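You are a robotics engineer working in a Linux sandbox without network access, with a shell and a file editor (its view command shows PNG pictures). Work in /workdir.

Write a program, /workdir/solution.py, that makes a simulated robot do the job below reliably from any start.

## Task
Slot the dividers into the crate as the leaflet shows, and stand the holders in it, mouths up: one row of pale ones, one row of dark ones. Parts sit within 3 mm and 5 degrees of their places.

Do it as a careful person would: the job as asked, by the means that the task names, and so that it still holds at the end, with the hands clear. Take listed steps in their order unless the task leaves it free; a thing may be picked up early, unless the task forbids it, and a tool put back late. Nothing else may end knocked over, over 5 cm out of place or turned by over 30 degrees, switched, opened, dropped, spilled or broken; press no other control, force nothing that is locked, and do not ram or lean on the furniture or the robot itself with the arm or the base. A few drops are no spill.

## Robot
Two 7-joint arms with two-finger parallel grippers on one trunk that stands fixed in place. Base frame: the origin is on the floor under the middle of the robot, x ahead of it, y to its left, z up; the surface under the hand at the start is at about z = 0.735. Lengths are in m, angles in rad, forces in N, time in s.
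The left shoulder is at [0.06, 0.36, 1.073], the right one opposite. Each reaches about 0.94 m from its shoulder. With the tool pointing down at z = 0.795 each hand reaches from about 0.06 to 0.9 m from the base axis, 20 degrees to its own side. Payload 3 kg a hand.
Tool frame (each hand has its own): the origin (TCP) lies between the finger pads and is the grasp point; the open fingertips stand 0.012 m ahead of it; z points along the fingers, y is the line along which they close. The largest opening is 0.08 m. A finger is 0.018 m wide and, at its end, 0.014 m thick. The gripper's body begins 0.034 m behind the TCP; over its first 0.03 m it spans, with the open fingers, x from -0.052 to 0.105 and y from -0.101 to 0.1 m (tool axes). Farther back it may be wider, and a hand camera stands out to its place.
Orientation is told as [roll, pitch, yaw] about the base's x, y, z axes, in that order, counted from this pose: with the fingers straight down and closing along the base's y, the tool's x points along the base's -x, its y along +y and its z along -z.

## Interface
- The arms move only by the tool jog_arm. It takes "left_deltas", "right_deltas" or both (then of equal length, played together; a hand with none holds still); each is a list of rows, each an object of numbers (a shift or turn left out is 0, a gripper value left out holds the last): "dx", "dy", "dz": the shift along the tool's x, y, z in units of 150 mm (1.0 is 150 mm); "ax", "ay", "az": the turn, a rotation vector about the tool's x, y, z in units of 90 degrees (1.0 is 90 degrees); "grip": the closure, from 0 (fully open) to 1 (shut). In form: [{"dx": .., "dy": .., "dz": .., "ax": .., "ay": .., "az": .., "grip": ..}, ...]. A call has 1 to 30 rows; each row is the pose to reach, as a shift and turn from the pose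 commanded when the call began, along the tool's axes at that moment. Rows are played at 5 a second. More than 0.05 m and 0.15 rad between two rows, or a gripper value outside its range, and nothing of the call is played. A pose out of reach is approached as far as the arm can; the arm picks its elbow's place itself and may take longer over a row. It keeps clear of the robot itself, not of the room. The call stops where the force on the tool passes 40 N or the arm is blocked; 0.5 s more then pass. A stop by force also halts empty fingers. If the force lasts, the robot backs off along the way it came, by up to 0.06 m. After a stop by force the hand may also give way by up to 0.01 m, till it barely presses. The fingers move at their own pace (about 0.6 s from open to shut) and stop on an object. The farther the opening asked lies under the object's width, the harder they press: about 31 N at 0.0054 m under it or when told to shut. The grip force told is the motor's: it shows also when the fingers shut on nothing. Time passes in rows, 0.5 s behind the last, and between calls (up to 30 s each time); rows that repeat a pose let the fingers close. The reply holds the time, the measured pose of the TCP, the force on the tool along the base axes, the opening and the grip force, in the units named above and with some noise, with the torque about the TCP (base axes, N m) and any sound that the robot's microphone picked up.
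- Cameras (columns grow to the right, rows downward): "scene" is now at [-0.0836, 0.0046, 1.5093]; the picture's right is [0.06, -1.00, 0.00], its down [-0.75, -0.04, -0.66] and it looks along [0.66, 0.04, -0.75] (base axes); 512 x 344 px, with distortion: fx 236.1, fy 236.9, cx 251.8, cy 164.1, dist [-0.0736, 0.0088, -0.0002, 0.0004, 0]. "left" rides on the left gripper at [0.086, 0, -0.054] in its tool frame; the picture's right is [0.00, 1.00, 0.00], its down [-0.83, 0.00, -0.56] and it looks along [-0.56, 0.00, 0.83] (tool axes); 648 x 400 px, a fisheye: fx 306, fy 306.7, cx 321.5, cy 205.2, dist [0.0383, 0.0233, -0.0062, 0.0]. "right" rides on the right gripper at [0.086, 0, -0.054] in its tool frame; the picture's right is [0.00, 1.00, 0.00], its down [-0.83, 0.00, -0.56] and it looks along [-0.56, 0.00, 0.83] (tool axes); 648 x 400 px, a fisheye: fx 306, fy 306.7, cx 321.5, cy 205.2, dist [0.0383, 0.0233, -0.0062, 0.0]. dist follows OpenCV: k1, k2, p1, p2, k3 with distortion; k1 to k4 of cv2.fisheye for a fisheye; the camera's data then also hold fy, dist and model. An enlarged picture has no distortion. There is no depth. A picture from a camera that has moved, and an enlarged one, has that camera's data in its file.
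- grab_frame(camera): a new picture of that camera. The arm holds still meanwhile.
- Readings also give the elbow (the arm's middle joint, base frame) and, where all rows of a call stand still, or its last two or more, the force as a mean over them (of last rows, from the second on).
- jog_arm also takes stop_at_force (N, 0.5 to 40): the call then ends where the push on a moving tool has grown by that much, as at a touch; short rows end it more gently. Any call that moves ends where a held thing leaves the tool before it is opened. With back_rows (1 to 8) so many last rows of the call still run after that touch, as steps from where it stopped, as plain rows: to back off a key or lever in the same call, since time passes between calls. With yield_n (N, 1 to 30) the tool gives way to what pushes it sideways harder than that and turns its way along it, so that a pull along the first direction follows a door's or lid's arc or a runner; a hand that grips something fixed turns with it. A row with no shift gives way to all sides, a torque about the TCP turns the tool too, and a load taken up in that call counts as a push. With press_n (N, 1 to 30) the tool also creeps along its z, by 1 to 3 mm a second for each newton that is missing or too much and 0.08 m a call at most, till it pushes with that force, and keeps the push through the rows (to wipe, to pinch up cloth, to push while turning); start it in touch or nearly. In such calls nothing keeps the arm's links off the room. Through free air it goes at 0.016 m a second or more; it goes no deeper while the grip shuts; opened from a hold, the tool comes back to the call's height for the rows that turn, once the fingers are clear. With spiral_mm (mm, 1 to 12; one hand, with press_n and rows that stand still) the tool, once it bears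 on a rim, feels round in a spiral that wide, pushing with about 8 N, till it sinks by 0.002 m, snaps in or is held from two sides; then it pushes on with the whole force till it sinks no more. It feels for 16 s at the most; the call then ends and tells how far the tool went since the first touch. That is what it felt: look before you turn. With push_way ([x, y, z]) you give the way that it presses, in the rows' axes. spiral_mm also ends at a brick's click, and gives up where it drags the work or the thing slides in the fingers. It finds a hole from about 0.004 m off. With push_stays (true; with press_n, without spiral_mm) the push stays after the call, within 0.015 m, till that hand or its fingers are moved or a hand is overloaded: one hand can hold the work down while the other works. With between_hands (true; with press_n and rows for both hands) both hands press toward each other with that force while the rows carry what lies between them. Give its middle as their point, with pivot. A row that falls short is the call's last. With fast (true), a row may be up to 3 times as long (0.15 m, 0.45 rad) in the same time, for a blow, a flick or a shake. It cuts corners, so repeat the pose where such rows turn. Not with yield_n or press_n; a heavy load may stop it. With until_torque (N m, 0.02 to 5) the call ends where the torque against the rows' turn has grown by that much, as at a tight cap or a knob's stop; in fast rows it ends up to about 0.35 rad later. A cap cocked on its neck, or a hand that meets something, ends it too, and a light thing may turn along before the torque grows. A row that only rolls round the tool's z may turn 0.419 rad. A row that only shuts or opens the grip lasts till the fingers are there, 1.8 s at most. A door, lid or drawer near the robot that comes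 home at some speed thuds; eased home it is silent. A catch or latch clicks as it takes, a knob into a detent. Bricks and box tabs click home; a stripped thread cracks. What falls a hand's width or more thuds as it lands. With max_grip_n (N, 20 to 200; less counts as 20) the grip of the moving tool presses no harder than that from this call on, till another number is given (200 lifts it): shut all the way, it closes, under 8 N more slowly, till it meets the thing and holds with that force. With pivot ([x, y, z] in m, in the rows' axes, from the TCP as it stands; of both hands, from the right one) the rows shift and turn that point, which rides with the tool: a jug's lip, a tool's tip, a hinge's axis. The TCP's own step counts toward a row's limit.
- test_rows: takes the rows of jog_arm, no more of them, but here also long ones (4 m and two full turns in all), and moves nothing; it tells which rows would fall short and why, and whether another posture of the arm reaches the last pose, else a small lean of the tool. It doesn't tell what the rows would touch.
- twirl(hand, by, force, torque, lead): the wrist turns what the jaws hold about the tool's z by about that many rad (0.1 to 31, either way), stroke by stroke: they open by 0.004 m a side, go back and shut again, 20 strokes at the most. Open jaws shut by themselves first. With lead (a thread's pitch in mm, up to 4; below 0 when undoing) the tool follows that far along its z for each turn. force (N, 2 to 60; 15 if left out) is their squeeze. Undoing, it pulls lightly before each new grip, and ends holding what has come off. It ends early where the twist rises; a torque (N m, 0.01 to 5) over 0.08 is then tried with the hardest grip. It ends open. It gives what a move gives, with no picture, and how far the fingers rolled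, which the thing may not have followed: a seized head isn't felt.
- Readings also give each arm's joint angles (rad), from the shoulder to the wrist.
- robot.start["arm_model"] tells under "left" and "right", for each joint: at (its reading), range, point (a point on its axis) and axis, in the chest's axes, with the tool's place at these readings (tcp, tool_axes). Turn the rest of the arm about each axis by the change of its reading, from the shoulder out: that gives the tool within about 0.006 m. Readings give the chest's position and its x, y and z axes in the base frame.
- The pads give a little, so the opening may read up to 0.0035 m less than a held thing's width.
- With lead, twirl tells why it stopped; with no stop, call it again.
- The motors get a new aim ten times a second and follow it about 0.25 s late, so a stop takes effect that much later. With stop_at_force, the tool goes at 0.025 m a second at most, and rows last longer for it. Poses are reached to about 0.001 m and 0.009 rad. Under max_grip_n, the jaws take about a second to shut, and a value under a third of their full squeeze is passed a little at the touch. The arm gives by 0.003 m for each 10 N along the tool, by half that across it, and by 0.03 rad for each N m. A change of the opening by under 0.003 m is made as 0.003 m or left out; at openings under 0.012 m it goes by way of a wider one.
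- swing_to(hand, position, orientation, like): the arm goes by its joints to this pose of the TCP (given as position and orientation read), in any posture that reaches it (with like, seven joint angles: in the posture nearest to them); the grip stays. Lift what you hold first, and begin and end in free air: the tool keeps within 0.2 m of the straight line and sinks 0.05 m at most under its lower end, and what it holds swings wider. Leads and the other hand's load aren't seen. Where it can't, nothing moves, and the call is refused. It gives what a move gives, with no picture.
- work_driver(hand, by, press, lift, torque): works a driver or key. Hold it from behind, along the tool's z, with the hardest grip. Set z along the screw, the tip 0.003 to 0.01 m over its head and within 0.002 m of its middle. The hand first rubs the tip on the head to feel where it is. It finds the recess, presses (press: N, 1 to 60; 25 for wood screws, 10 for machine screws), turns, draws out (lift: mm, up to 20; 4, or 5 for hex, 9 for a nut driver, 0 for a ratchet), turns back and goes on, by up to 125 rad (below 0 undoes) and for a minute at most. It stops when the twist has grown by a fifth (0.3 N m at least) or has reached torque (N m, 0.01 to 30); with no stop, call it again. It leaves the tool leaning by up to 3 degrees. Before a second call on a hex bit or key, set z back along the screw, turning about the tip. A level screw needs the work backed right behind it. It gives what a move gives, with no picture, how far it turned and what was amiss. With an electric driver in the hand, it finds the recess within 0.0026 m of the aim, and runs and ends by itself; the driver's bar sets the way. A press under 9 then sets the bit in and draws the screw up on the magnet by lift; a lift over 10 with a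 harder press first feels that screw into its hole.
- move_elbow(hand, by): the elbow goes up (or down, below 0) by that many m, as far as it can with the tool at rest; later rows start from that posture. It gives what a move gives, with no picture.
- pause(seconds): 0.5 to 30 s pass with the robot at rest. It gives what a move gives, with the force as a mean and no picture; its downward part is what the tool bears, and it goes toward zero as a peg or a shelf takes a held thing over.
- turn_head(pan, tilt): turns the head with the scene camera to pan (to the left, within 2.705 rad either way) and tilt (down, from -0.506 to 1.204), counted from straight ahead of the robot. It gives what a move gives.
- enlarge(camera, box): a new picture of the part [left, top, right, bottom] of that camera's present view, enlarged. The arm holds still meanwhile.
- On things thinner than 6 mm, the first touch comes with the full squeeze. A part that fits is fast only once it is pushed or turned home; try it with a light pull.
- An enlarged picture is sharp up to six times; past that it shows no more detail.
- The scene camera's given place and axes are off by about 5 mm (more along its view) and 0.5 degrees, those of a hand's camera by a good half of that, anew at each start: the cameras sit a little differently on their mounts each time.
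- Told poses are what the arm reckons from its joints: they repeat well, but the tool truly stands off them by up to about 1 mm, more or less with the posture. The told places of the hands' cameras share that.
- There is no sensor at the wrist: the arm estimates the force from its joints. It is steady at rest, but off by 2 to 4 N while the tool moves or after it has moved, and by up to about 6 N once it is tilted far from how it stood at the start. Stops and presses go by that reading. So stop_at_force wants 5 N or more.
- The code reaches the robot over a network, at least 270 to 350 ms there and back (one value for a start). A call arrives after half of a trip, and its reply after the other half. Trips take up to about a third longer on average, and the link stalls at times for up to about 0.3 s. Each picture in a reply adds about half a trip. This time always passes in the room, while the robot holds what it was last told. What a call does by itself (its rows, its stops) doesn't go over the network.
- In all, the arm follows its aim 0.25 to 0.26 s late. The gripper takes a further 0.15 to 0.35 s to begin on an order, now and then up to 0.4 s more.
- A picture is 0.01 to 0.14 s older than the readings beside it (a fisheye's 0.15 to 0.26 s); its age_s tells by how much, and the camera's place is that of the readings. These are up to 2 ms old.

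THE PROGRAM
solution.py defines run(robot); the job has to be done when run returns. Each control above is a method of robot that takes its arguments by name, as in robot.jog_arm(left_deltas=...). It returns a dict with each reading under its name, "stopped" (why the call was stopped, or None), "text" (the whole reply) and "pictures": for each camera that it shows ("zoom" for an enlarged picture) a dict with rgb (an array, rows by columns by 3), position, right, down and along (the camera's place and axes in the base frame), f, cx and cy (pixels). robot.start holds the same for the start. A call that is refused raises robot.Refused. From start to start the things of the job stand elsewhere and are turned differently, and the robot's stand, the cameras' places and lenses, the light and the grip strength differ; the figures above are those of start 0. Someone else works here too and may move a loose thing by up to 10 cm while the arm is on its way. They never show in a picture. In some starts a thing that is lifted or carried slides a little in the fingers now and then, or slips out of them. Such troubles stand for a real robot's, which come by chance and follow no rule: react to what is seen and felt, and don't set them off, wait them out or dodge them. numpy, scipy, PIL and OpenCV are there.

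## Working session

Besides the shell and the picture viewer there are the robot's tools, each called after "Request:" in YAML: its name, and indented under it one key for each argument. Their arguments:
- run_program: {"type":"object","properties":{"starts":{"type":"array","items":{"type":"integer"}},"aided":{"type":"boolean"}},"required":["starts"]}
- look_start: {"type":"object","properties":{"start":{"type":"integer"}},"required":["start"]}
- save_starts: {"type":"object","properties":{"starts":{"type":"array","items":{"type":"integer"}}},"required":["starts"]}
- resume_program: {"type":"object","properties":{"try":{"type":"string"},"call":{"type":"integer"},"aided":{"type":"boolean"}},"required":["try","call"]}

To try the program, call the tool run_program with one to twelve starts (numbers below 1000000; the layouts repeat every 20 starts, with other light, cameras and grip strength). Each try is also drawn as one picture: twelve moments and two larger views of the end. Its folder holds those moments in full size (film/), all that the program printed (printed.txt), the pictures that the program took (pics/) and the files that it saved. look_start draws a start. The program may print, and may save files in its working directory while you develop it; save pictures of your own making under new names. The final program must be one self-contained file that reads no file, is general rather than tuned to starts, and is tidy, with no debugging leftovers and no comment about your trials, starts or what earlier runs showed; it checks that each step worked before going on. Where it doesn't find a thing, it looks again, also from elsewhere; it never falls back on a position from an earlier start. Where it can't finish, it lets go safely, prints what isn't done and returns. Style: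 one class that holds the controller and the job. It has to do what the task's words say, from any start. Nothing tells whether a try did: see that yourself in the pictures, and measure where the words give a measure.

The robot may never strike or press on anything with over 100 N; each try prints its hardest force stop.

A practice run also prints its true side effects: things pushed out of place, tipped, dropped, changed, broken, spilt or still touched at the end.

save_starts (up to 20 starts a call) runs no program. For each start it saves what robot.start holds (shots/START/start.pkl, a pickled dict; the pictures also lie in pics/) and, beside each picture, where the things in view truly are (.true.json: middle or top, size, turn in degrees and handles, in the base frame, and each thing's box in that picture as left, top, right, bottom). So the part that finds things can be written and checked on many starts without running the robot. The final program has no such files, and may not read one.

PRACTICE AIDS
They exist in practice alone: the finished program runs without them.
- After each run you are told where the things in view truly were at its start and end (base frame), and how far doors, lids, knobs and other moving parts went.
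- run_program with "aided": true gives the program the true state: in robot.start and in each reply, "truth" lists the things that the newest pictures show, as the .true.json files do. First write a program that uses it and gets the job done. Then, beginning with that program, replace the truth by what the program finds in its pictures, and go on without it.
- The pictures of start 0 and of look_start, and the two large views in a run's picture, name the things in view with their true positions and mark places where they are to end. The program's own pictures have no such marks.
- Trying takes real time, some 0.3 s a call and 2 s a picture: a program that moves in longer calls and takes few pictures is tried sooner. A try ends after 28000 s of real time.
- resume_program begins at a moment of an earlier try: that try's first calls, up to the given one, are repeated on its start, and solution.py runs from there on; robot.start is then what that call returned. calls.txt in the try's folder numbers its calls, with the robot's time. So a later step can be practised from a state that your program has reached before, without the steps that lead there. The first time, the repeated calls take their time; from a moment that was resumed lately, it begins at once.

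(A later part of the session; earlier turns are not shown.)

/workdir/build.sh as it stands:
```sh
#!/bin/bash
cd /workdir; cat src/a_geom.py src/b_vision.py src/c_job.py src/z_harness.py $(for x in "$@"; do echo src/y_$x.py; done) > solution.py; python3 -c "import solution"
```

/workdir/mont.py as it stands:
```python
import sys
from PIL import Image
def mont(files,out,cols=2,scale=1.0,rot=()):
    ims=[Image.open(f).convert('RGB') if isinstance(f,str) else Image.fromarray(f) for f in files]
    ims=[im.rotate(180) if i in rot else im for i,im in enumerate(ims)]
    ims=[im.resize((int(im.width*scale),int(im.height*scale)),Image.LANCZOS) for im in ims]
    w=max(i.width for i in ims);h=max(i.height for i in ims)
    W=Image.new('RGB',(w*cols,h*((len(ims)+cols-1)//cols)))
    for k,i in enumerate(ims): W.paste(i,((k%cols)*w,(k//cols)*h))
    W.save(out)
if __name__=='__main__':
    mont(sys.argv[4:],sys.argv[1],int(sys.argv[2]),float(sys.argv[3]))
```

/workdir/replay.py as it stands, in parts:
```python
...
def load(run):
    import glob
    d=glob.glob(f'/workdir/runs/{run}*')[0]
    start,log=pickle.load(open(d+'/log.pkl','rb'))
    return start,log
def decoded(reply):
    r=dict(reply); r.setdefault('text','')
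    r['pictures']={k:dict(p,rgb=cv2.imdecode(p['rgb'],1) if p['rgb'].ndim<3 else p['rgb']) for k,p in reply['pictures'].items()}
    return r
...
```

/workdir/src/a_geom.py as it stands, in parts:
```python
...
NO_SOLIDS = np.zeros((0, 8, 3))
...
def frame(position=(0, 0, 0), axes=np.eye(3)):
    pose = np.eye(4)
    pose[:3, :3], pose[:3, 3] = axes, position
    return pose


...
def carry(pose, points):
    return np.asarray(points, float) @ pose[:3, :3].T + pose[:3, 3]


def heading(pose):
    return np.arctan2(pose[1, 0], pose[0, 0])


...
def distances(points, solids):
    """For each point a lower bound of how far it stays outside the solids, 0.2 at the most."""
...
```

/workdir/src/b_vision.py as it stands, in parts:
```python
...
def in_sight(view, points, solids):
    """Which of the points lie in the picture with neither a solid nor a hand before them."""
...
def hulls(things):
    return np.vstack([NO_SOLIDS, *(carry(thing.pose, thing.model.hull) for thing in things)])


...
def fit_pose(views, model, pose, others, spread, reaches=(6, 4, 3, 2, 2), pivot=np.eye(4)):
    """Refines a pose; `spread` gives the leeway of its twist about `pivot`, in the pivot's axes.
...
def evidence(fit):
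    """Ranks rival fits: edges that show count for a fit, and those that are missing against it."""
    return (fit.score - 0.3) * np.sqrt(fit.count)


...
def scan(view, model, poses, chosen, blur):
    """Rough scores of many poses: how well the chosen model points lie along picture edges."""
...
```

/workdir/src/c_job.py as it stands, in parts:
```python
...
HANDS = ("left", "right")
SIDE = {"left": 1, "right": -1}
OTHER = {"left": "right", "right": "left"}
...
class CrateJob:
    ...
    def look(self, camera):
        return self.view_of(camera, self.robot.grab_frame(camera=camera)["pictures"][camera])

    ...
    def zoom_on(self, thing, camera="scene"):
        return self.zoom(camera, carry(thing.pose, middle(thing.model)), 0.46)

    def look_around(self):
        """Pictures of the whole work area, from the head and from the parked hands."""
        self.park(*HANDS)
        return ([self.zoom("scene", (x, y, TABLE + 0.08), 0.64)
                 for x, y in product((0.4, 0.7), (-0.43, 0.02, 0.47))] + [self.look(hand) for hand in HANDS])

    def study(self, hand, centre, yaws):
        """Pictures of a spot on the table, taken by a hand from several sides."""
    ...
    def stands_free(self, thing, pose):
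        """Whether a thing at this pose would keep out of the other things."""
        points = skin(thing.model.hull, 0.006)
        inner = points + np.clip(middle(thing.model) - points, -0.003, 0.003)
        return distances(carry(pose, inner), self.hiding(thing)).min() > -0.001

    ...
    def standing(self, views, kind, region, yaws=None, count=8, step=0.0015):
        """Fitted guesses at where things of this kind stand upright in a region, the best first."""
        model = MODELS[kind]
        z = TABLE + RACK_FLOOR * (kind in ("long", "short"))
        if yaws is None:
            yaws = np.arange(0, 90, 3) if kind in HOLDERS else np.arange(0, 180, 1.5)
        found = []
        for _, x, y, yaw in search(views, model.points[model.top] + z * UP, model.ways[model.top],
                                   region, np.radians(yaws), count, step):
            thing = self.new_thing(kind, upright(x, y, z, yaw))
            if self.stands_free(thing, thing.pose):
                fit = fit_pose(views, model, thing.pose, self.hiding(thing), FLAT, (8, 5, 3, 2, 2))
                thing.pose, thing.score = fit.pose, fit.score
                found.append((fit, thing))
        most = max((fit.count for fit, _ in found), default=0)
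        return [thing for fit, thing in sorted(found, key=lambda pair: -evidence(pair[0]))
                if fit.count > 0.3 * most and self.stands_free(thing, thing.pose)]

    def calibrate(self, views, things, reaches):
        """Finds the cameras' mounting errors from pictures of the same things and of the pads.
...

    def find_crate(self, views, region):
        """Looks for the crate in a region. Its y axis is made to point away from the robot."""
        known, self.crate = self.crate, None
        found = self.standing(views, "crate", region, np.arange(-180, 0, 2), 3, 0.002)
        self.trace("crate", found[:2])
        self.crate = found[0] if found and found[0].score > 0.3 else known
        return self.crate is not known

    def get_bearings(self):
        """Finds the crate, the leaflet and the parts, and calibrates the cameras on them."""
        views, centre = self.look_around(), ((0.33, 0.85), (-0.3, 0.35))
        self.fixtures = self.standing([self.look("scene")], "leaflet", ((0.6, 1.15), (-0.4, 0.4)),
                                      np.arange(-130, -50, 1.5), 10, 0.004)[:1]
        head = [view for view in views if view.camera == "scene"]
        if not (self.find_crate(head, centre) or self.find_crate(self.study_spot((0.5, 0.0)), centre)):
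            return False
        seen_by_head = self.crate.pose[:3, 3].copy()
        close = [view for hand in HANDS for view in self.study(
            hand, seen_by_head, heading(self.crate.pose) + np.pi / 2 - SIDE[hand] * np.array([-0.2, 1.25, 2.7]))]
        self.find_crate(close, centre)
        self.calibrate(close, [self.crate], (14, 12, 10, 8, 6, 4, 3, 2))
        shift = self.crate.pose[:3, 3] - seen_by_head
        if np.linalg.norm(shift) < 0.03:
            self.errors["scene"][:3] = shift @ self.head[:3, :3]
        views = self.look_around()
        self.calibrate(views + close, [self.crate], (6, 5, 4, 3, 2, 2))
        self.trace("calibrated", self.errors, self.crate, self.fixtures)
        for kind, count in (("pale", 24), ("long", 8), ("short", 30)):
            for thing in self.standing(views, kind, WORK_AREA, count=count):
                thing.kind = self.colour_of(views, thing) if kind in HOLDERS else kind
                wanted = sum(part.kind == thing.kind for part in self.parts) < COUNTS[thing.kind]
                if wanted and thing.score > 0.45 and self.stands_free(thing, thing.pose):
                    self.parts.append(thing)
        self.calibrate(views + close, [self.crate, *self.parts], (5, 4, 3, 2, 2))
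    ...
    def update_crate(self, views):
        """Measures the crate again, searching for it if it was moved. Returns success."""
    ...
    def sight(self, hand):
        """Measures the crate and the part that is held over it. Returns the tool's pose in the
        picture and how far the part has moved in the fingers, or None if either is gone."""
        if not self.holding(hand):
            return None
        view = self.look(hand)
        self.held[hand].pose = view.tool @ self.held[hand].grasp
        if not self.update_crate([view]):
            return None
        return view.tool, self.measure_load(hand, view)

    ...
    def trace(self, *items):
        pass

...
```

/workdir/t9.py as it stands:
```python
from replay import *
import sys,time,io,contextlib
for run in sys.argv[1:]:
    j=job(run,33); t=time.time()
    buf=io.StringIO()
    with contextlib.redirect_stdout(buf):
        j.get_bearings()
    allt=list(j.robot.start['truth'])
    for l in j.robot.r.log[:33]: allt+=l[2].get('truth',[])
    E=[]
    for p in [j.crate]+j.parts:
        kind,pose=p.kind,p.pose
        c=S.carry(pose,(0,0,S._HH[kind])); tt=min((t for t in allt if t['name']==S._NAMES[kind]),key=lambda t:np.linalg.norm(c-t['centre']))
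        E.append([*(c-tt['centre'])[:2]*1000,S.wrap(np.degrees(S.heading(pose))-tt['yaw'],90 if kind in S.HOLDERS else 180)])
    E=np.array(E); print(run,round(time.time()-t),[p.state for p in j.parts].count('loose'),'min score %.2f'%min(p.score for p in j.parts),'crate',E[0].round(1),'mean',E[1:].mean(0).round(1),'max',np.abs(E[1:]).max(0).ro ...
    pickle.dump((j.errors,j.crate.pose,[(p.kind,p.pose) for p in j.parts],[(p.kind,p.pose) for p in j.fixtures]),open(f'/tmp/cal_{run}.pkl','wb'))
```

View /workdir/tmp/a.png

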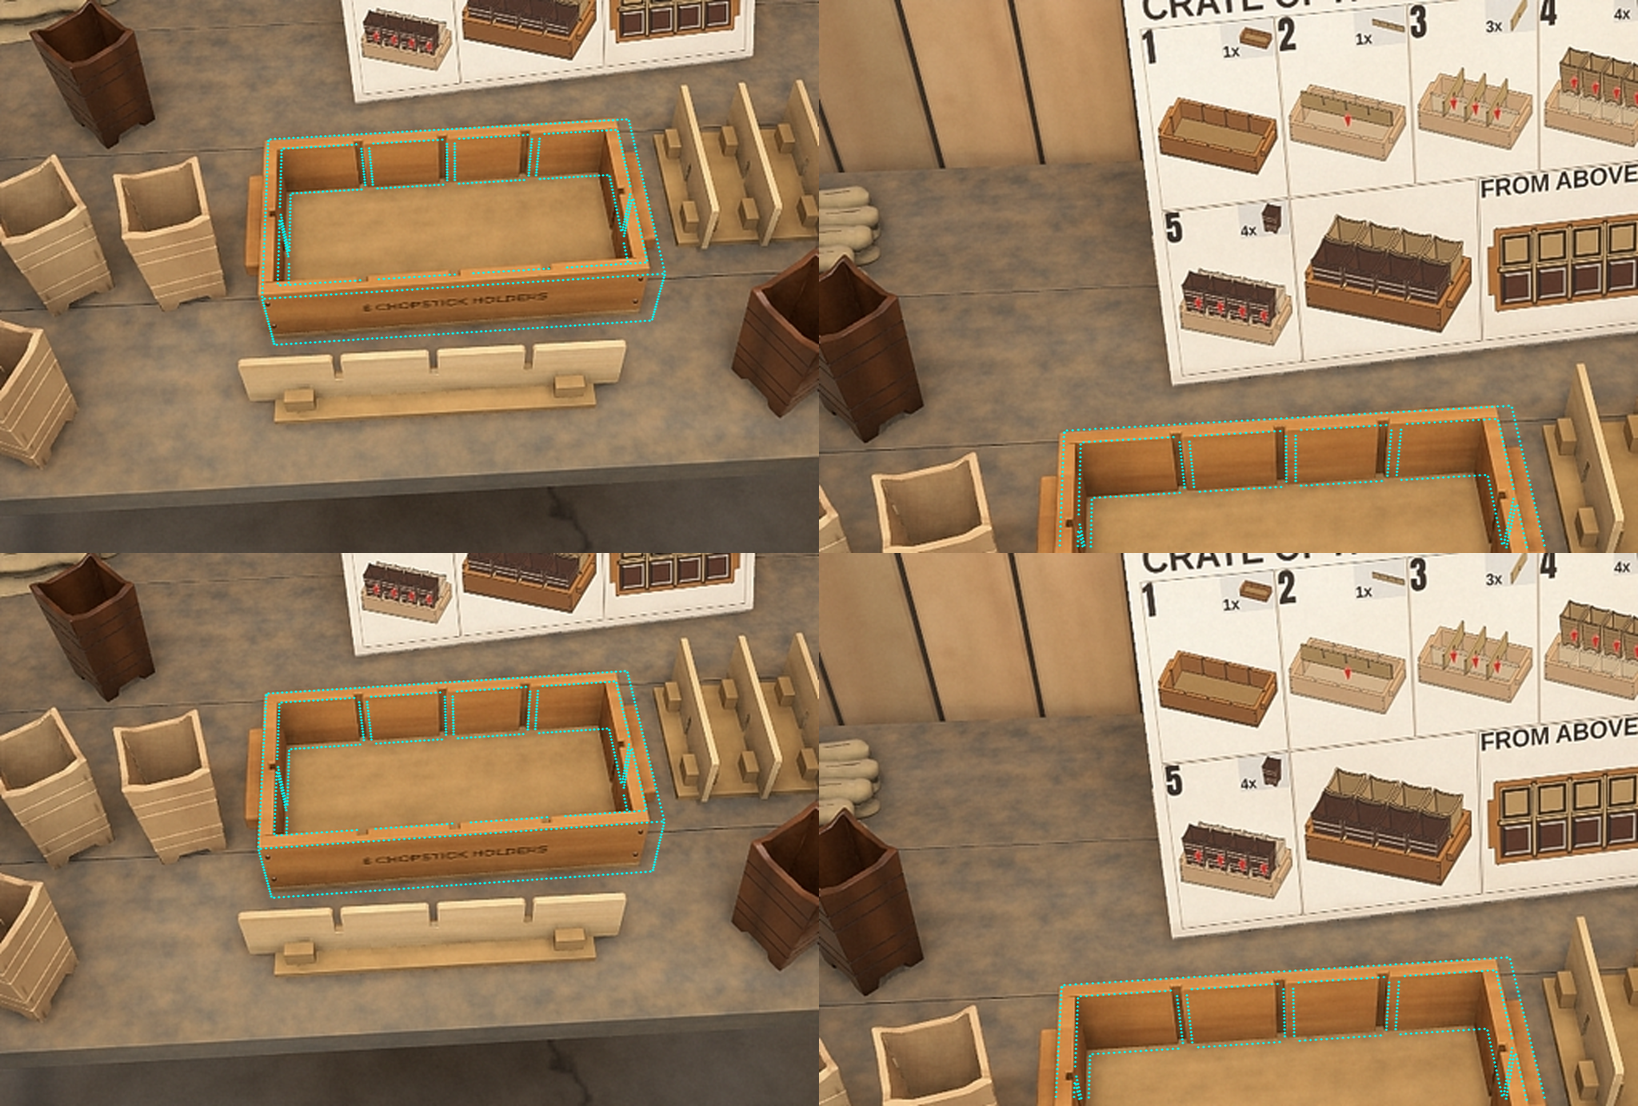

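```bash
cd /workdir; python3 - <<'E'
import re
p='src/c_job.py'; s=open(p).read()
old=s[s.index("        seen_by_head = self.crate.pose[:3, 3].copy()"):s.index("        self.calibrate(views + close, [self.crate], (6, 5, 4, 3, 2, 2))")]
new='''        close = [view for hand in HANDS for view in self.study(
            hand, self.crate.pose[:3, 3],
            heading(self.crate.pose) + np.pi / 2 - SIDE[hand] * np.array([-0.2, 1.25, 2.7]))]
        self.find_crate(close, centre)
        self.calibrate(close, [self.crate], (14, 12, 10, 8, 6, 4, 3, 2))
        views = self.look_around()
        self.place_head([view for view in views if view.camera == "scene"])
'''
s=s.replace(old,new)
s=s.replace('''    def find_crate(self, views, region):''','''    def place_head(self, views):
        """Finds roughly how far the head's camera is off, from where it shows the measured crate."""
        model, pose = self.crate.model, self.crate.pose
        poses = np.array([frame(shift) @ pose for shift in product(np.linspace(-0.033, 0.033, 23), repeat=3)])
        scores = np.zeros(len(poses))
        for view in views:
            seen = in_sight(view, carry(pose, model.points), carry(pose, model.solids))
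            if seen.sum() > 10:
                scores += seen.sum() * scan(view, model, poses, seen, 2)
        fit = max((fit_pose(views, model, poses[k], NO_SOLIDS, (0.01, 0.01, 0.01, 0, 0, 0))
                   for k in np.argsort(-scores)[:6]), key=evidence)
        self.errors["scene"][:3] += (pose - fit.pose)[:3, 3] @ self.head[:3, :3]
        self.trace("head", fit, self.errors["scene"])

    def find_crate(self, views, region):''')
open(p,'w').write(s)
E
./build.sh; sed -i 's/job(run,33)/job(run,35)/; s/log\[:33\]/log[:35]/; s/ if k!=.scene.}/ if k=="scene"}/' t9.py; (python3 t9.py 013_start10 013_start1/ 013_start4 > /tmp/a.txt 2>&1 & python3 t9.py 013_start8 013_start14 013_start17; wait; cat /tmp/a.txt) | cut -c1-250; ls runs
```

```text
013_start8 38 12 min score 0.61 crate [ 0.1  0.9 -0.2] mean [0.3 1.3 0.1] max [1.6 2.  0.6]  [0.8, 0.85,  {'s': [-0.6, -2.3, -2.1, -6.3, -4.1, -7.8]}
013_start14 33 12 min score 0.60 crate [ 0.6  0.4 -0.1] mean [ 0.5  0.4 -0.1] max [1.3 1.8 0.7]  [0.85, 0.86, {'s': [2.3, -3.0, 4.1, 6.1, 3.1, -0.8]}
013_start17 30 12 min score 0.68 crate [-0.7 -0.9 -0.1] mean [-0.1 -0.8  0. ] max [0.6 1.7 0.6]  [0.81, 0.84, {'s': [6.9, 0.9, -8.6, -0.3, 2.1, -14.8]}
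013_start10 38 12 min score 0.66 crate [-0.4  0.3  0.3] mean [-0.2  0.6  0.1] max [0.7 1.4 0.6]  [0.85, 0.86, {'s': [-3.2, -3.7, -17.6, 3.0, -6.7, 4.8]}
Traceback (most recent call last):
  File "/workdir/t9.py", line 4, in <module>
    j=job(run,35); t=time.time()
  File "/workdir/replay.py", line 27, in job
    return S.CrateJob(S._Spy(Fake(run,upto)))
                             ~~~~^^^^^^^^^^
  File "/workdir/replay.py", line 19, in __init__
    s.start,s.log=load(run); s.k=0; s.upto=upto
                  ~~~~^^^^^
  File "/workdir/replay.py", line 9, in load
    start,log=pickle.load(open(d+'/log.pkl','rb'))
                          ~~~~^^^^^^^^^^^^^^^^^^^
FileNotFoundError: [Errno 2] No such file or directory: '/workdir/runs/013_start1/film/log.pkl'
002_start1
003_start0
004_start0
005_start2
006_start4
007_start4
007_start5
008_start0
008_start1
008_start2
008_start3
008_start6
008_start7
008_start8
008_start9
009_start3
010_start0
010_start2
010_start7
010_start8
011_start7
012_start11
012_start13
012_start7
012_start8
013_start1
013_start10
013_start14
013_start17
013_start4
013_start8
```

```bash
cd /workdir; sed -i "s#d=glob.glob(f'/workdir/runs/{run}\*')\[0\]#d=sorted(glob.glob(f'/workdir/runs/{run}*'))[0]#" replay.py; for d in runs/013_start*; do for f in $d/snap_*.pkl; do [ -f $f ] && cp $f tmp/snap_13s${d##*start}_$(basename $f | sed 's/snap_//'); done; done; ls tmp/snap_*; python3 - <<'E'
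from mont import mont
import glob
fs=[]
for s in (1,4,8,17):
    f=sorted(glob.glob(f'/workdir/runs/013_start{s}/pics/*zoom*.png')); print(s,len(f),f[-3:])
E
grep -c . runs/013_start1/calls.txt; sed -n 56,70p runs/013_start1/calls.txt; ls runs/013_start1/pics | sed -n 50,100p | tr '\n' ' '
```

```text
tmp/snap_012_start11_inspect.pkl
tmp/snap_012_start13_inspect.pkl
tmp/snap_012_start8_fallen.pkl
tmp/snap_012_start8_lost.pkl
tmp/snap_13s10_0_0.pkl
tmp/snap_13s14_1_1.pkl
tmp/snap_13s14_2_1.pkl
tmp/snap_13s17_2_1.pkl
tmp/snap_13s1_0_1.pkl
tmp/snap_13s1_1_1.pkl
tmp/snap_13s4_2_1.pkl
1 103 ['/workdir/runs/013_start1/pics/383_zoom.png', '/workdir/runs/013_start1/pics/387_zoom.png', '/workdir/runs/013_start1/pics/388_zoom.png']
4 104 ['/workdir/runs/013_start4/pics/377_zoom.png', '/workdir/runs/013_start4/pics/380_zoom.png', '/workdir/runs/013_start4/pics/381_zoom.png']
8 112 ['/workdir/runs/013_start8/pics/391_zoom.png', '/workdir/runs/013_start8/pics/394_zoom.png', '/workdir/runs/013_start8/pics/395_zoom.png']
17 101 ['/workdir/runs/013_start17/pics/375_zoom.png', '/workdir/runs/013_start17/pics/378_zoom.png', '/workdir/runs/013_start17/pics/379_zoom.png']
352
56 131.3 s enlarge
57 131.8 s grab_frame
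58 132.3 s grab_frame
59 142.4 s jog_arm
60 148.1 s jog_arm
61 150.0 s jog_arm
62 150.3 s grab_frame
63 155.4 s jog_arm
64 155.7 s grab_frame
65 160.8 s jog_arm
66 161.2 s grab_frame
67 165.5 s jog_arm
68 169.7 s jog_arm
69 170.1 s enlarge
70 204.6 s jog_arm
042_left.png 043_right.json 043_right.png 049_left.json 049_left.png 050_zoom.json 050_zoom.png 064_zoom.json 064_zoom.png 065_zoom.json 065_zoom.png 066_zoom.json 066_zoom.png 067_zoom.json 067_zoom.png 068_zoom.json 068_zoom.png 070_zoom.json 070_zoom.png 071_left.json 071_left.png 072_right.json 072_right.png 078_left.json 078_left.png 080_left.json 080_left.png 083_left.json 083_left.png 087_zoom.json 087_zoom.png 092_right.json 092_right.png 093_zoom.json 093_zoom.png 106_zoom.json 106_zoom.png 107_zoom.json 107_zoom.png 108_zoom.json 108_zoom.png 109_zoom.json 109_zoom.png 110_zoom.json 110_zoom.png 111_zoom.json 111_zoom.png 112_left.json 112_left.png 114_right.json 114_right.png 
```

```bash
cd /workdir; cat > t19.py <<'E'
from replay import *
# pictures of the fallen parts
ims=[]
for run,n in (('013_start1',69),('013_start1',102),('013_start4',184),('013_start17',180)):
    st,log=load(run)
    got=[decoded(l[2])['pictures'] for l in log[:n] if l[0] in('grab_frame','enlarge')][-3:]
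    for g in (got[0],got[2]): ims.append(list(g.values())[0]['rgb'])
mont(ims,'tmp/a.png',4,0.75)
E
python3 t19.py
```

```text
(no output)
```

View /workdir/tmp/a.png

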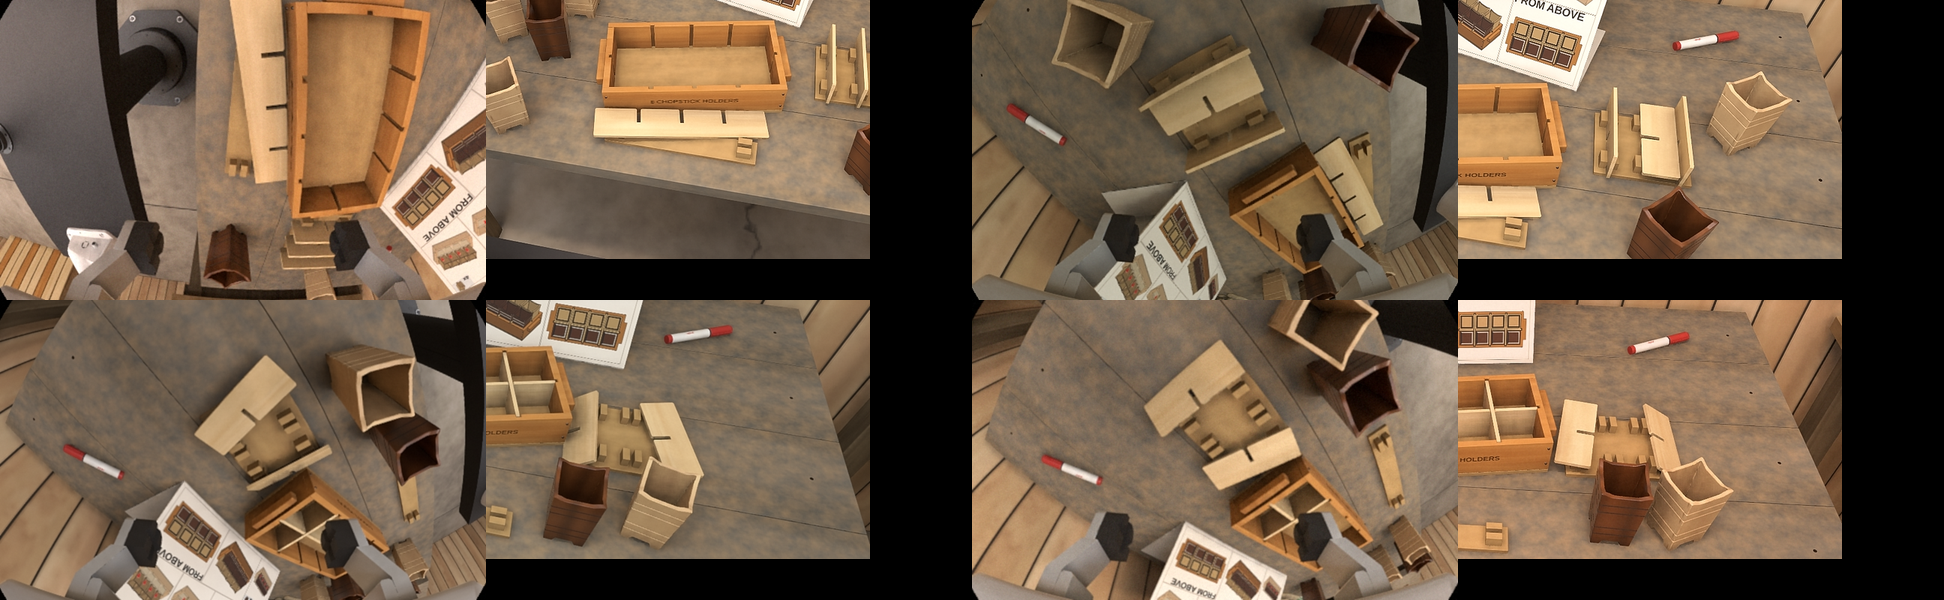

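```bash
cd /workdir; python3 - <<'E'
p='src/c_job.py'; s=open(p).read()
s=s.replace('''        return [thing for fit, thing in sorted(found, key=lambda pair: -evidence(pair[0]))
                if fit.count > 0.3 * most and self.stands_free(thing, thing.pose)]
''','''        if kind in ("long", "short"):                         # the crate's walls look like dividers
            found = [(fit, thing) for fit, thing in found
                     if distances(carry(thing.pose, model.points), self.crate_solids()).min() > 0.008]
        return [thing for fit, thing in sorted(found, key=lambda pair: -evidence(pair[0]))
                if fit.count > 0.3 * most and self.stands_free(thing, thing.pose)]
'''.replace("self.crate_solids()","hulls([self.crate])"))
s=s.replace('''        if not self.update_crate([view]):
            return None
''','''        if not (self.update_crate([view])
                or self.update_crate([self.look(OTHER[hand]), self.zoom_on(self.crate)])):
            return None
''')
open(p,'w').write(s)
E
./build.sh
```

```text
(no output)
```

Request:
run_program:
  starts: [22,27,28,29,33,30,35,36,38,39,32,25]
  aided: true

```text
start 22: the program ran to its end; ended at 678 s after 354 calls; force stops 0; side effects: cr stained is still touched; picture: runs/014_start22/film.png
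truly, at the start (base frame, m): carrying crate middle [0.537, -0.025, 0.77], turned -97.0 degrees; long divider middle [0.385, 0.0, 0.772], turned -90.0 degrees; short divider middle [0.59, -0.25, 0.772], turned 0.0 degrees; short divider middle [0.59, -0.305, 0.772], turned 0.0 degrees; short divider middle [0.59, -0.36, 0.772], turned 0.0 degrees; bare holder middle [0.4, 0.257, 0.794], turned 28.0 degrees; bare holder middle [0.504, 0.406, 0.794], turned -14.0 degrees; bare holder middle [0.621, 0.355, 0.794], turned -107.0 degrees; bare holder middle [0.437, -0.394, 0.794], turned 26.0 degrees; stained holder middle [0.393, 0.376, 0.794], turned 15.0 degrees; stained holder middle [0.611, 0.224, 0.794], turned -60.0 degrees; stained holder middle [0.726, 0.391, 0.794], turned -22.0 degrees; stained holder middle [0.427, -0.279, 0.794], turned -14.0 degrees; leaflet middle [0.79, 0.033, 0.868], turned -92.0 degrees
truly, at the end (base frame, m): carrying crate middle [0.537, -0.025, 0.77], turned -97.0 degrees; long divider middle [0.537, -0.025, 0.772], turned -97.0 degrees; short divider middle [0.528, -0.1, 0.772], turned 173.0 degrees; short divider middle [0.546, 0.05, 0.772], turned 173.0 degrees; short divider middle [0.537, -0.025, 0.772], turned -7.0 degrees; bare holder middle [0.59, 0.084, 0.802], turned -7.0 degrees; bare holder middle [0.579, 0.007, 0.802], turned -6.0 degrees; bare holder middle [0.57, -0.068, 0.802], turned -97.0 degrees; bare holder middle [0.561, -0.143, 0.802], turned 83.0 degrees; stained holder middle [0.513, 0.093, 0.938], turned -97.0 degrees; stained holder middle [0.611, 0.224, 0.794], turned -60.0 degrees; stained holder middle [0.726, 0.391, 0.794], turned -22.0 degrees; stained holder middle [0.384, -0.293, 0.794],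 turned 0.0 degrees; leaflet middle [0.79, 0.033, 0.868], turned -92.0 degrees

start 27: the program ran to its end; ended at 684 s after 391 calls; force stops 0; side effects: none; picture: runs/014_start27/film.png
truly, at the start (base frame, m): carrying crate middle [0.601, 0.068, 0.77], turned -82.0 degrees; long divider middle [0.435, 0.1, 0.772], turned -90.0 degrees; short divider middle [0.64, -0.15, 0.772], turned 0.0 degrees; short divider middle [0.64, -0.205, 0.772], turned 0.0 degrees; short divider middle [0.64, -0.26, 0.772], turned 0.0 degrees; bare holder middle [0.495, 0.345, 0.794], turned -31.0 degrees; bare holder middle [0.645, 0.584, 0.794], turned 121.0 degrees; bare holder middle [0.619, 0.322, 0.794], turned -89.0 degrees; bare holder middle [0.6, -0.34, 0.794], turned 160.0 degrees; stained holder middle [0.5, 0.558, 0.794], turned -66.0 degrees; stained holder middle [0.479, 0.455, 0.794], turned -1.0 degrees; stained holder middle [0.782, 0.524, 0.794], turned -7.0 degrees; stained holder middle [0.496, -0.174, 0.794], turned -8.0 degrees
truly, at the end (base frame, m): carrying crate middle [0.601, 0.068, 0.77], turned -82.0 degrees; long divider middle [0.601, 0.068, 0.772], turned -82.0 degrees; short divider middle [0.611, -0.007, 0.772], turned -172.0 degrees; short divider middle [0.601, 0.068, 0.772], turned -172.0 degrees; short divider middle [0.591, 0.144, 0.772], turned -172.0 degrees; bare holder middle [0.622, 0.187, 0.802], turned -83.0 degrees; bare holder middle [0.643, 0.035, 0.802], turned 97.0 degrees; bare holder middle [0.633, 0.112, 0.802], turned -82.0 degrees; bare holder middle [0.655, -0.04, 0.802], turned -172.0 degrees; stained holder middle [0.558, 0.101, 0.802], turned -82.0 degrees; stained holder middle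 [0.548, 0.176, 0.802], turned 8.0 degrees; stained holder middle [0.782, 0.524, 0.794], turned -7.0 degrees; stained holder middle [0.579, -0.05, 0.802], turned 8.0 degrees; work gloves middle [0.953, 0.548, 0.748], turned -78.0 degrees

start 28: the program ran to its end; ended at 635 s after 373 calls; force stops 0; side effects: cr stained is still touched; picture: runs/014_start28/film.png
truly, at the start (base frame, m): carrying crate middle [0.615, -0.005, 0.77], turned -98.0 degrees; long divider middle [0.435, 0.0, 0.772], turned -90.0 degrees; short divider middle [0.64, -0.25, 0.772], turned 0.0 degrees; short divider middle [0.64, -0.305, 0.772], turned 0.0 degrees; short divider middle [0.64, -0.36, 0.772], turned 0.0 degrees; bare holder middle [0.578, 0.28, 0.794], turned 70.0 degrees; bare holder middle [0.567, 0.465, 0.794], turned 82.0 degrees; bare holder middle [0.681, 0.302, 0.794], turned -101.0 degrees; bare holder middle [0.497, -0.327, 0.794], turned -82.0 degrees; stained holder middle [0.445, 0.495, 0.794], turned -92.0 degrees; stained holder middle [0.798, 0.356, 0.794], turned 84.0 degrees; stained holder middle [0.714, 0.465, 0.794], turned 100.0 degrees; stained holder middle [0.683, -0.445, 0.794], turned -106.0 degrees; leaflet middle [0.885, 0.033, 0.868], turned -96.0 degrees
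truly, at the end (base frame, m): carrying crate middle [0.615, -0.005, 0.77], turned -98.0 degrees; long divider middle [0.615, -0.005, 0.772], turned -98.0 degrees; short divider middle [0.604, -0.08, 0.772], turned -8.0 degrees; short divider middle [0.626, 0.07, 0.772], turned -8.0 degrees; short divider middle [0.615, -0.005, 0.772], turned -8.0 degrees; bare holder middle [0.659, 0.026, 0.802], turned 81.0 degrees; bare holder middle [0.67, 0.102, 0.802], turned 81.0 degrees; bare holder middle [0.648, -0.048, 0.802], turned -98.0 degrees; bare holder middle [0.637, -0.124, 0.802], turned 82.0 degrees; stained holder middle [0.594, 0.113, 0.802], turned -98.0 degrees; stained holder middle [0.798, 0.356, 0.794], turned 84.0 degrees; stained holder middle [0.582, 0.038, 0.821], turned 81.0 degrees; stained holder middle [0.561, -0.114, 0.802], turned -98.0 degrees; leaflet middle [0.885, 0.033, 0.868], turned -96.0 degrees

start 29: the simulator could not run this start; take another

start 33: the program did not end by itself; ended at 66 s after 35 calls; force stops 0; side effects: none; picture: runs/014_start33/film.png
truly, at the start (base frame, m): carrying crate middle [0.62, 0.132, 0.77], turned -86.0 degrees; long divider middle [0.435, 0.15, 0.772], turned -90.0 degrees; short divider middle [0.64, -0.1, 0.772], turned 0.0 degrees; short divider middle [0.64, -0.155, 0.772], turned 0.0 degrees; short divider middle [0.64, -0.21, 0.772], turned 0.0 degrees; bare holder middle [0.44, 0.42, 0.794], turned 129.0 degrees; bare holder middle [0.566, 0.368, 0.794], turned -97.0 degrees; bare holder middle [0.723, 0.432, 0.794], turned 7.0 degrees; bare holder middle [0.441, -0.268, 0.794], turned 40.0 degrees; stained holder middle [0.669, 0.539, 0.794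], turned -51.0 degrees; stained holder middle [0.52, 0.587, 0.794], turned -6.0 degrees; stained holder middle [0.415, 0.558, 0.794], turned 160.0 degrees; stained holder middle [0.44, -0.088, 0.794], turned 169.0 degrees
truly, at the end (base frame, m): carrying crate middle [0.62, 0.132, 0.77], turned -86.0 degrees; long divider middle [0.435, 0.15, 0.772], turned -90.0 degrees; short divider middle [0.64, -0.1, 0.772], turned 0.0 degrees; short divider middle [0.64, -0.155, 0.772], turned 0.0 degrees; short divider middle [0.64, -0.21, 0.772], turned 0.0 degrees; bare holder middle [0.44, 0.42, 0.794], turned 129.0 degrees; bare holder middle [0.566, 0.368, 0.794], turned -97.0 degrees; bare holder middle [0.723, 0.432, 0.794], turned 7.0 degrees; bare holder middle [0.441, -0.268, 0.794], turned 40.0 degrees; stained holder middle [0.669, 0.539, 0.794], turned -51.0 degrees; stained holder middle [0.52, 0.587, 0.794], turned -6.0 degrees; stained holder middle [0.415, 0.558, 0.794], turned 160.0 degrees; stained holder middle [0.44, -0.088, 0.794], turned 169.0 degrees
[11 6s] crate 
      crate(0.626,0.145,0.770 y-86.2 l0.0 s0.81 err 6.0,12.7,0.0 -0.2d t0)
      crate(0.628,0.115,0.770 y-86.4 l0.0 s0.48 err 7.8,-17.4,0.0 -0.4d t0)
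[25 49s] crate 
      crate(0.625,0.132,0.770 y-85.7 l0.0 s0.50 err 4.9,-0.3,0.0 0.3d t0)
      crate(0.627,0.101,0.770 y-85.7 l0.0 s0.31 err 7.1,-30.6,0.0 0.3d t0)
[25 49s] pads [0.74, 0.78, 0.76, 0.82, 0.8, 0.8]

start 30: the program ran to its end; ended at 663 s after 367 calls; force stops 0; side effects: cr stained is still touched; picture: runs/014_start30/film.png
truly, at the start (base frame, m): carrying crate middle [0.484, -0.019, 0.77], turned -89.0 degrees; long divider middle [0.335, 0.0, 0.772], turned -90.0 degrees; short divider middle [0.54, -0.25, 0.772], turned 0.0 degrees; short divider middle [0.54, -0.305, 0.772], turned 0.0 degrees; short divider middle [0.54, -0.36, 0.772], turned 0.0 degrees; bare holder middle [0.321, 0.333, 0.794], turned 159.0 degrees; bare holder middle [0.465, 0.215, 0.794], turned -166.0 degrees; bare holder middle [0.469, 0.322, 0.794], turned -60.0 degrees; bare holder middle [0.428, -0.465, 0.794], turned -30.0 degrees; stained holder middle [0.442, 0.437, 0.794], turned -41.0 degrees; stained holder middle [0.667, 0.311, 0.794], turned -138.0 degrees; stained holder middle [0.586, 0.498, 0.794], turned 31.0 degrees; stained holder middle [0.335, -0.291, 0.794], turned 121.0 degrees; leaflet middle [0.789, -0.132, 0.868], turned -84.0 degrees
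truly, at the end (base frame, m): carrying crate middle [0.484, -0.019, 0.77], turned -89.0 degrees; long divider middle [0.484, -0.019, 0.772], turned -89.0 degrees; short divider middle [0.484, -0.019, 0.772], turned 1.0 degrees; short divider middle [0.486, -0.095, 0.772], turned 1.0 degrees; short divider middle [0.482, 0.057, 0.772], turned 1.0 degrees; bare holder middle [0.518, 0.096, 0.802], turned -179.0 degrees; bare holder middle [0.522, -0.056, 0.802], turned -179.0 degrees; bare holder middle [0.523, 0.019, 0.802], turned -88.0 degrees; bare holder middle [0.524, -0.133, 0.802], turned 92.0 degrees; stained holder middle [0.443, 0.093, 0.802], turned -89.0 degrees; stained holder middle [0.447, -0.056, 0.94], turned -179.0 degrees; stained holder middle [0.447, 0.019, 0.802], turned 1.0 degrees; stained holder middle [0.45, -0.134, 0.802], turned 1.0 degrees; leaflet middle [0.789, -0.132, 0.868], turned -84.0 degrees

start 35: the program ran to its end; ended at 696 s after 380 calls; force stops 0; side effects: cr stained is still touched; picture: runs/014_start35/film.png
truly, at the start (base frame, m): carrying crate middle [0.508, 0.088, 0.77], turned 81.0 degrees; long divider middle [0.335, 0.1, 0.772], turned -90.0 degrees; short divider middle [0.54, -0.15, 0.772], turned 0.0 degrees; short divider middle [0.54, -0.205, 0.772], turned 0.0 degrees; short divider middle [0.54, -0.26, 0.772], turned 0.0 degrees; bare holder middle [0.342, 0.34, 0.794], turned -15.0 degrees; bare holder middle [0.477, 0.492, 0.794], turned -118.0 degrees; bare holder middle [0.732, 0.313, 0.794], turned 9.0 degrees; bare holder middle [0.357, -0.28, 0.794], turned 25.0 degrees; stained holder middle [0.369, 0.504, 0.794], turned -22.0 degrees; stained holder middle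 [0.568, 0.361, 0.794], turned -178.0 degrees; stained holder middle [0.639, 0.56, 0.794], turned -158.0 degrees; stained holder middle [0.335, -0.175, 0.794], turned 18.0 degrees; leaflet middle [0.784, -0.008, 0.868], turned -104.0 degrees
truly, at the end (base frame, m): carrying crate middle [0.508, 0.088, 0.77], turned 81.0 degrees; long divider middle [0.508, 0.088, 0.772], turned -99.0 degrees; short divider middle [0.52, 0.162, 0.772], turned -9.0 degrees; short divider middle [0.508, 0.088, 0.772], turned 171.0 degrees; short divider middle [0.495, 0.013, 0.772], turned 170.0 degrees; bare holder middle [0.564, 0.194, 0.802], turned -10.0 degrees; bare holder middle [0.551, 0.121, 0.802], turned 170.0 degrees; bare holder middle [0.54, 0.045, 0.802], turned -9.0 degrees; bare holder middle [0.526, -0.031, 0.802], turned -10.0 degrees; stained holder middle [0.489, 0.206, 0.802], turned -100.0 degrees; stained holder middle [0.476, 0.131, 0.802], turned -99.0 degrees; stained holder middle [0.465, 0.058, 0.939], turned 81.0 degrees; stained holder middle [0.452, -0.019, 0.802], turned 81.0 degrees; leaflet middle [0.784, -0.008, 0.868], turned -104.0 degrees

start 36: the program ran to its end; ended at 639 s after 360 calls; force stops 0; side effects: cr stained is still touched; picture: runs/014_start36/film.png
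truly, at the start (base frame, m): carrying crate middle [0.512, 0.061, 0.77], turned -90.0 degrees; long divider middle [0.385, 0.05, 0.772], turned -90.0 degrees; short divider middle [0.59, -0.2, 0.772], turned 0.0 degrees; short divider middle [0.59, -0.255, 0.772], turned 0.0 degrees; short divider middle [0.59, -0.31, 0.772], turned 0.0 degrees; bare holder middle [0.419, 0.308, 0.794], turned -163.0 degrees; bare holder middle [0.517, 0.501, 0.794], turned -71.0 degrees; bare holder middle [0.736, 0.274, 0.794], turned 101.0 degrees; bare holder middle [0.442, -0.396, 0.794], turned 170.0 degrees; stained holder middle [0.397, 0.477, 0.794], turned 57.0 degrees; stained holder middle [0.561, 0.308, 0.794], turned 47.0 degrees; stained holder middle [0.679, 0.401, 0.794], turned -97.0 degrees; stained holder middle [0.442, -0.285, 0.794], turned 71.0 degrees; leaflet middle [0.843, -0.038, 0.868], turned -81.0 degrees
truly, at the end (base frame, m): carrying crate middle [0.512, 0.061, 0.77], turned -90.0 degrees; long divider middle [0.511, 0.061, 0.772], turned -90.0 degrees; short divider middle [0.511, -0.015, 0.772], turned 0.0 degrees; short divider middle [0.512, 0.137, 0.772], turned 0.0 degrees; short divider middle [0.511, 0.061, 0.772], turned 0.0 degrees; bare holder middle [0.55, 0.175, 0.802], turned 180.0 degrees; bare holder middle [0.552, 0.098, 0.802], turned -180.0 degrees; bare holder middle [0.551, 0.023, 0.802], turned 90.0 degrees; bare holder middle [0.549, -0.053, 0.802], turned -90.0 degrees; stained holder middle [0.475, 0.174, 0.938], turned -90.0 degrees; stained holder middle [0.561, 0.308, 0.794], turned 47.0 degrees; stained holder middle [0.679, 0.401, 0.794], turned -97.0 degrees; stained holder middle [0.472, -0.053, 0.802],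 turned -180.0 degrees

start 38: the simulator could not run this start; take another

start 39: the program ran to its end; ended at 812 s after 251 calls; force stops 0; side effects: none; picture: runs/014_start39/film.png
truly, at the start (base frame, m): carrying crate middle [0.48, 0.051, 0.77], turned -88.0 degrees; long divider middle [0.335, 0.05, 0.772], turned -90.0 degrees; short divider middle [0.54, -0.2, 0.772], turned 0.0 degrees; short divider middle [0.54, -0.255, 0.772], turned 0.0 degrees; short divider middle [0.54, -0.31, 0.772], turned 0.0 degrees; bare holder middle [0.417, 0.303, 0.794], turned 143.0 degrees; bare holder middle [0.48, 0.438, 0.794], turned -156.0 degrees; bare holder middle [0.627, 0.279, 0.794], turned 91.0 degrees; bare holder middle [0.37, -0.401, 0.794], turned -30.0 degrees; stained holder middle [0.367, 0.507, 0.794], turned 102.0 degrees; stained holder middle [0.645, 0.11, 0.794], turned 99.0 degrees; stained holder middle [0.591, 0.439, 0.794], turned -164.0 degrees; stained holder middle [0.544, -0.421, 0.794], turned 19.0 degrees; leaflet middle [0.827, 0.109, 0.868], turned -98.0 degrees; marker pen middle [0.84, -0.39, 0.744], turned -65.0 degrees; work gloves middle [0.853, 0.498, 0.748], turned -78.0 degrees
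truly, at the end (base frame, m): carrying crate middle [0.48, 0.051, 0.77], turned -88.0 degrees; long divider middle [0.48, 0.051, 0.772], turned -88.0 degrees; short divider middle [0.481, 0.052, 0.772], turned 2.0 degrees; short divider middle [0.482, -0.025, 0.772], turned 1.0 degrees; short divider middle [0.54, -0.31, 0.772], turned 0.0 degrees; bare holder middle [0.417, 0.303, 0.794], turned 143.0 degrees; bare holder middle [0.48, 0.438, 0.794], turned -156.0 degrees; bare holder middle [0.636, 0.324, 0.794], turned 94.0 degrees; bare holder middle [0.37, -0.401, 0.794], turned -30.0 degrees; stained holder middle [0.367, 0.507, 0.794], turned 102.0 degrees; stained holder middle [0.627, 0.229, 0.767], turned 87.0 degrees; stained holder middle [0.591, 0.439, 0.794], turned -164.0 degrees; stained holder middle [0.544, -0.421, 0.794], turned 19.0 degrees

start 32: the program ran to its end; ended at 641 s after 363 calls; force stops 0; side effects: cr stained is still touched; picture: runs/014_start32/film.png
truly, at the start (base frame, m): carrying crate middle [0.555, 0.0, 0.77], turned -90.0 degrees; long divider middle [0.385, 0.0, 0.772], turned -90.0 degrees; short divider middle [0.59, -0.25, 0.772], turned 0.0 degrees; short divider middle [0.59, -0.305, 0.772], turned 0.0 degrees; short divider middle [0.59, -0.36, 0.772], turned 0.0 degrees; bare holder middle [0.393, 0.25, 0.794], turned 117.0 degrees; bare holder middle [0.713, 0.066, 0.794], turned 175.0 degrees; bare holder middle [0.688, 0.31, 0.794], turned 95.0 degrees; bare holder middle [0.531, -0.438, 0.794], turned 166.0 degrees; stained holder middle [0.435, 0.358, 0.794], turned -180.0 degrees; stained holder middle [0.532, 0.244, 0.794], turned 132.0 degrees; stained holder middle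 [0.549, 0.422, 0.794], turned 99.0 degrees; stained holder middle [0.427, -0.256, 0.794], turned -98.0 degrees; leaflet middle [0.886, -0.085, 0.868], turned -85.0 degrees; marker pen middle [0.89, -0.44, 0.744], turned -65.0 degrees
truly, at the end (base frame, m): carrying crate middle [0.555, 0.0, 0.77], turned -90.0 degrees; long divider middle [0.555, 0.001, 0.772], turned -90.0 degrees; short divider middle [0.555, -0.075, 0.772], turned -180.0 degrees; short divider middle [0.555, 0.001, 0.772], turned -180.0 degrees; short divider middle [0.555, 0.077, 0.772], turned 0.0 degrees; bare holder middle [0.594, 0.115, 0.802], turned -180.0 degrees; bare holder middle [0.593, -0.038, 0.802], turned -90.0 degrees; bare holder middle [0.593, 0.039, 0.802], turned 90.0 degrees; bare holder middle [0.594, -0.113, 0.802], turned -179.0 degrees; stained holder middle [0.435, 0.358, 0.854], turned -180.0 degrees; stained holder middle [0.532, 0.244, 0.794], turned 132.0 degrees; stained holder middle [0.549, 0.422, 0.794], turned 99.0 degrees; stained holder middle [0.427, -0.256, 0.794], turned -98.0 degrees

start 25: the simulator could not run this start; take another
```

```bash
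cd /workdir; for s in 22 27 28 30 32 35 36 39 33; do echo "== $s"; grep -E "real|DEV CAP|lost|TEXT|fallen|standing|Done|done" runs/014_start$s/printed.txt | grep -v "row 1'" | cut -c1-170 | head -14; done
```

```text
== 22
   [44] TEXT ['stopped in row 7 (right hand): the held thing left the tool']
[44 120s] lost long(0.386,0.000,0.818 y90.2 l0.2 s0.77 err 0.6,-0.6,45.5 0.2d t0) 0.0000
[55 132s] standing long(0.385,0.001,0.772 y90.1 l0.0 s0.77 err 0.1,-0.1,0.0 0.1d t0)
   [125] TEXT ['right hand would fall short: row 5, 6, 7, 8 (row 5: joint 7 at its end (1 is at the shoulder); short by 0.003 m and 0.367 rad; another posture of the arm 
   [126] TEXT ['right hand would fall short: row 5, 6, 7, 8 (row 5: joint 7 at its end (1 is at the shoulder); short by 0.003 m and 0.262 rad; another posture of the arm 
   [127] TEXT ['right hand would fall short: row 5, 6, 7, 8 (row 5: joint 7 at its end (1 is at the shoulder); short by 0.004 m and 0.401 rad; another posture of the arm 
   [128] TEXT ['right hand would fall short: row 5, 6, 7, 8 (row 5: joint 7 at its end (1 is at the shoulder); short by 0.003 m and 0.297 rad; another posture of the arm 
   [177] TEXT ['right hand would fall short: row 5, 6, 7, 8, 9 (row 5: joint 7 at its end (1 is at the shoulder); short by 0.004 m and 0.367 rad; another posture of the a
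   [178] TEXT ['right hand would fall short: row 5, 6, 7, 8, 9 (row 5: joint 7 at its end (1 is at the shoulder); short by 0.005 m and 0.401 rad; another posture of the a
DEV CAP
real 2652 cpu 147 calls 354
== 27
[201 359s] standing pale(0.438,0.349,0.794 y61.7 l0.0 s0.79 err -0.4,1.4,0.0 -0.3d t0)
DEV CAP
real 2694 cpu 154 calls 391
== 28
DEV CAP
real 2657 cpu 148 calls 373
== 30
DEV CAP
real 2699 cpu 149 calls 367
== 32
   [45] TEXT ['stopped in row 5 (left hand): the held thing left the tool']
[46 121s] lost long(0.385,-0.000,0.910 y-89.9 l0.1 s0.76 err 0.2,0.9,137.6 0.1d t0) 0.0000
[57 131s] standing long(0.385,-0.001,0.772 y90.1 l0.0 s0.78 err 0.4,0.4,0.0 0.1d t0)
   [198] TEXT ['right hand would fall short: row 4, 5, 6, 7 (row 4: joint 2, 7 at its end (1 is at the shoulder); short by 0.004 m and 0.314 rad; another posture of the a
   [199] TEXT ['right hand would fall short: row 4, 5, 6, 7 (row 4: joint 7 at its end (1 is at the shoulder); short by 0.006 m and 0.279 rad; another posture of the arm 
DEV CAP
real 2606 cpu 144 calls 363
== 35
[366 662s] standing dark(0.641,0.561,0.794 y22.1 l0.0 s0.70 err 1.9,0.9,0.0 0.1d t0)
DEV CAP
real 2695 cpu 146 calls 380
== 36
   [105] TEXT ['right hand would fall short: row 4, 5, 6, 7 (row 4: joint 2, 7 at its end (1 is at the shoulder); short by 0.005 m and 0.471 rad; another posture of the a
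   [106] TEXT ['right hand would fall short: row 4, 5, 6, 7 (row 4: joint 7 at its end (1 is at the shoulder); short by 0.006 m and 0.367 rad; another posture of the arm 
   [107] TEXT ['right hand would fall short: row 4, 5, 6, 7 (row 4: joint 2, 7 at its end (1 is at the shoulder); short by 0.006 m and 0.489 rad; another posture of the a
   [108] TEXT ['right hand would fall short: row 4, 5, 6, 7 (row 4: joint 7 at its end (1 is at the shoulder); short by 0.006 m and 0.384 rad; another posture of the arm 
DEV CAP
real 2656 cpu 147 calls 360
== 39
   [139] TEXT ['heard: thud', 'stopped in row 10 (left hand): the held thing left the tool']
[139 269s] lost dark(0.588,0.152,0.940 y171.8 l0.3 s0.77 err -38.9,-76.3,170.8 -26.2d t86) 0.0000
[150 279s] standing pale(0.636,0.324,0.794 y3.7 l0.0 s0.73 err -0.1,0.3,0.0 -0.3d t0)
Not done. Still to be put into the crate: {'long': 0, 'short': 1, 'pale': 4, 'dark': 4}
real 2623 cpu 412 calls 251
== 33
```

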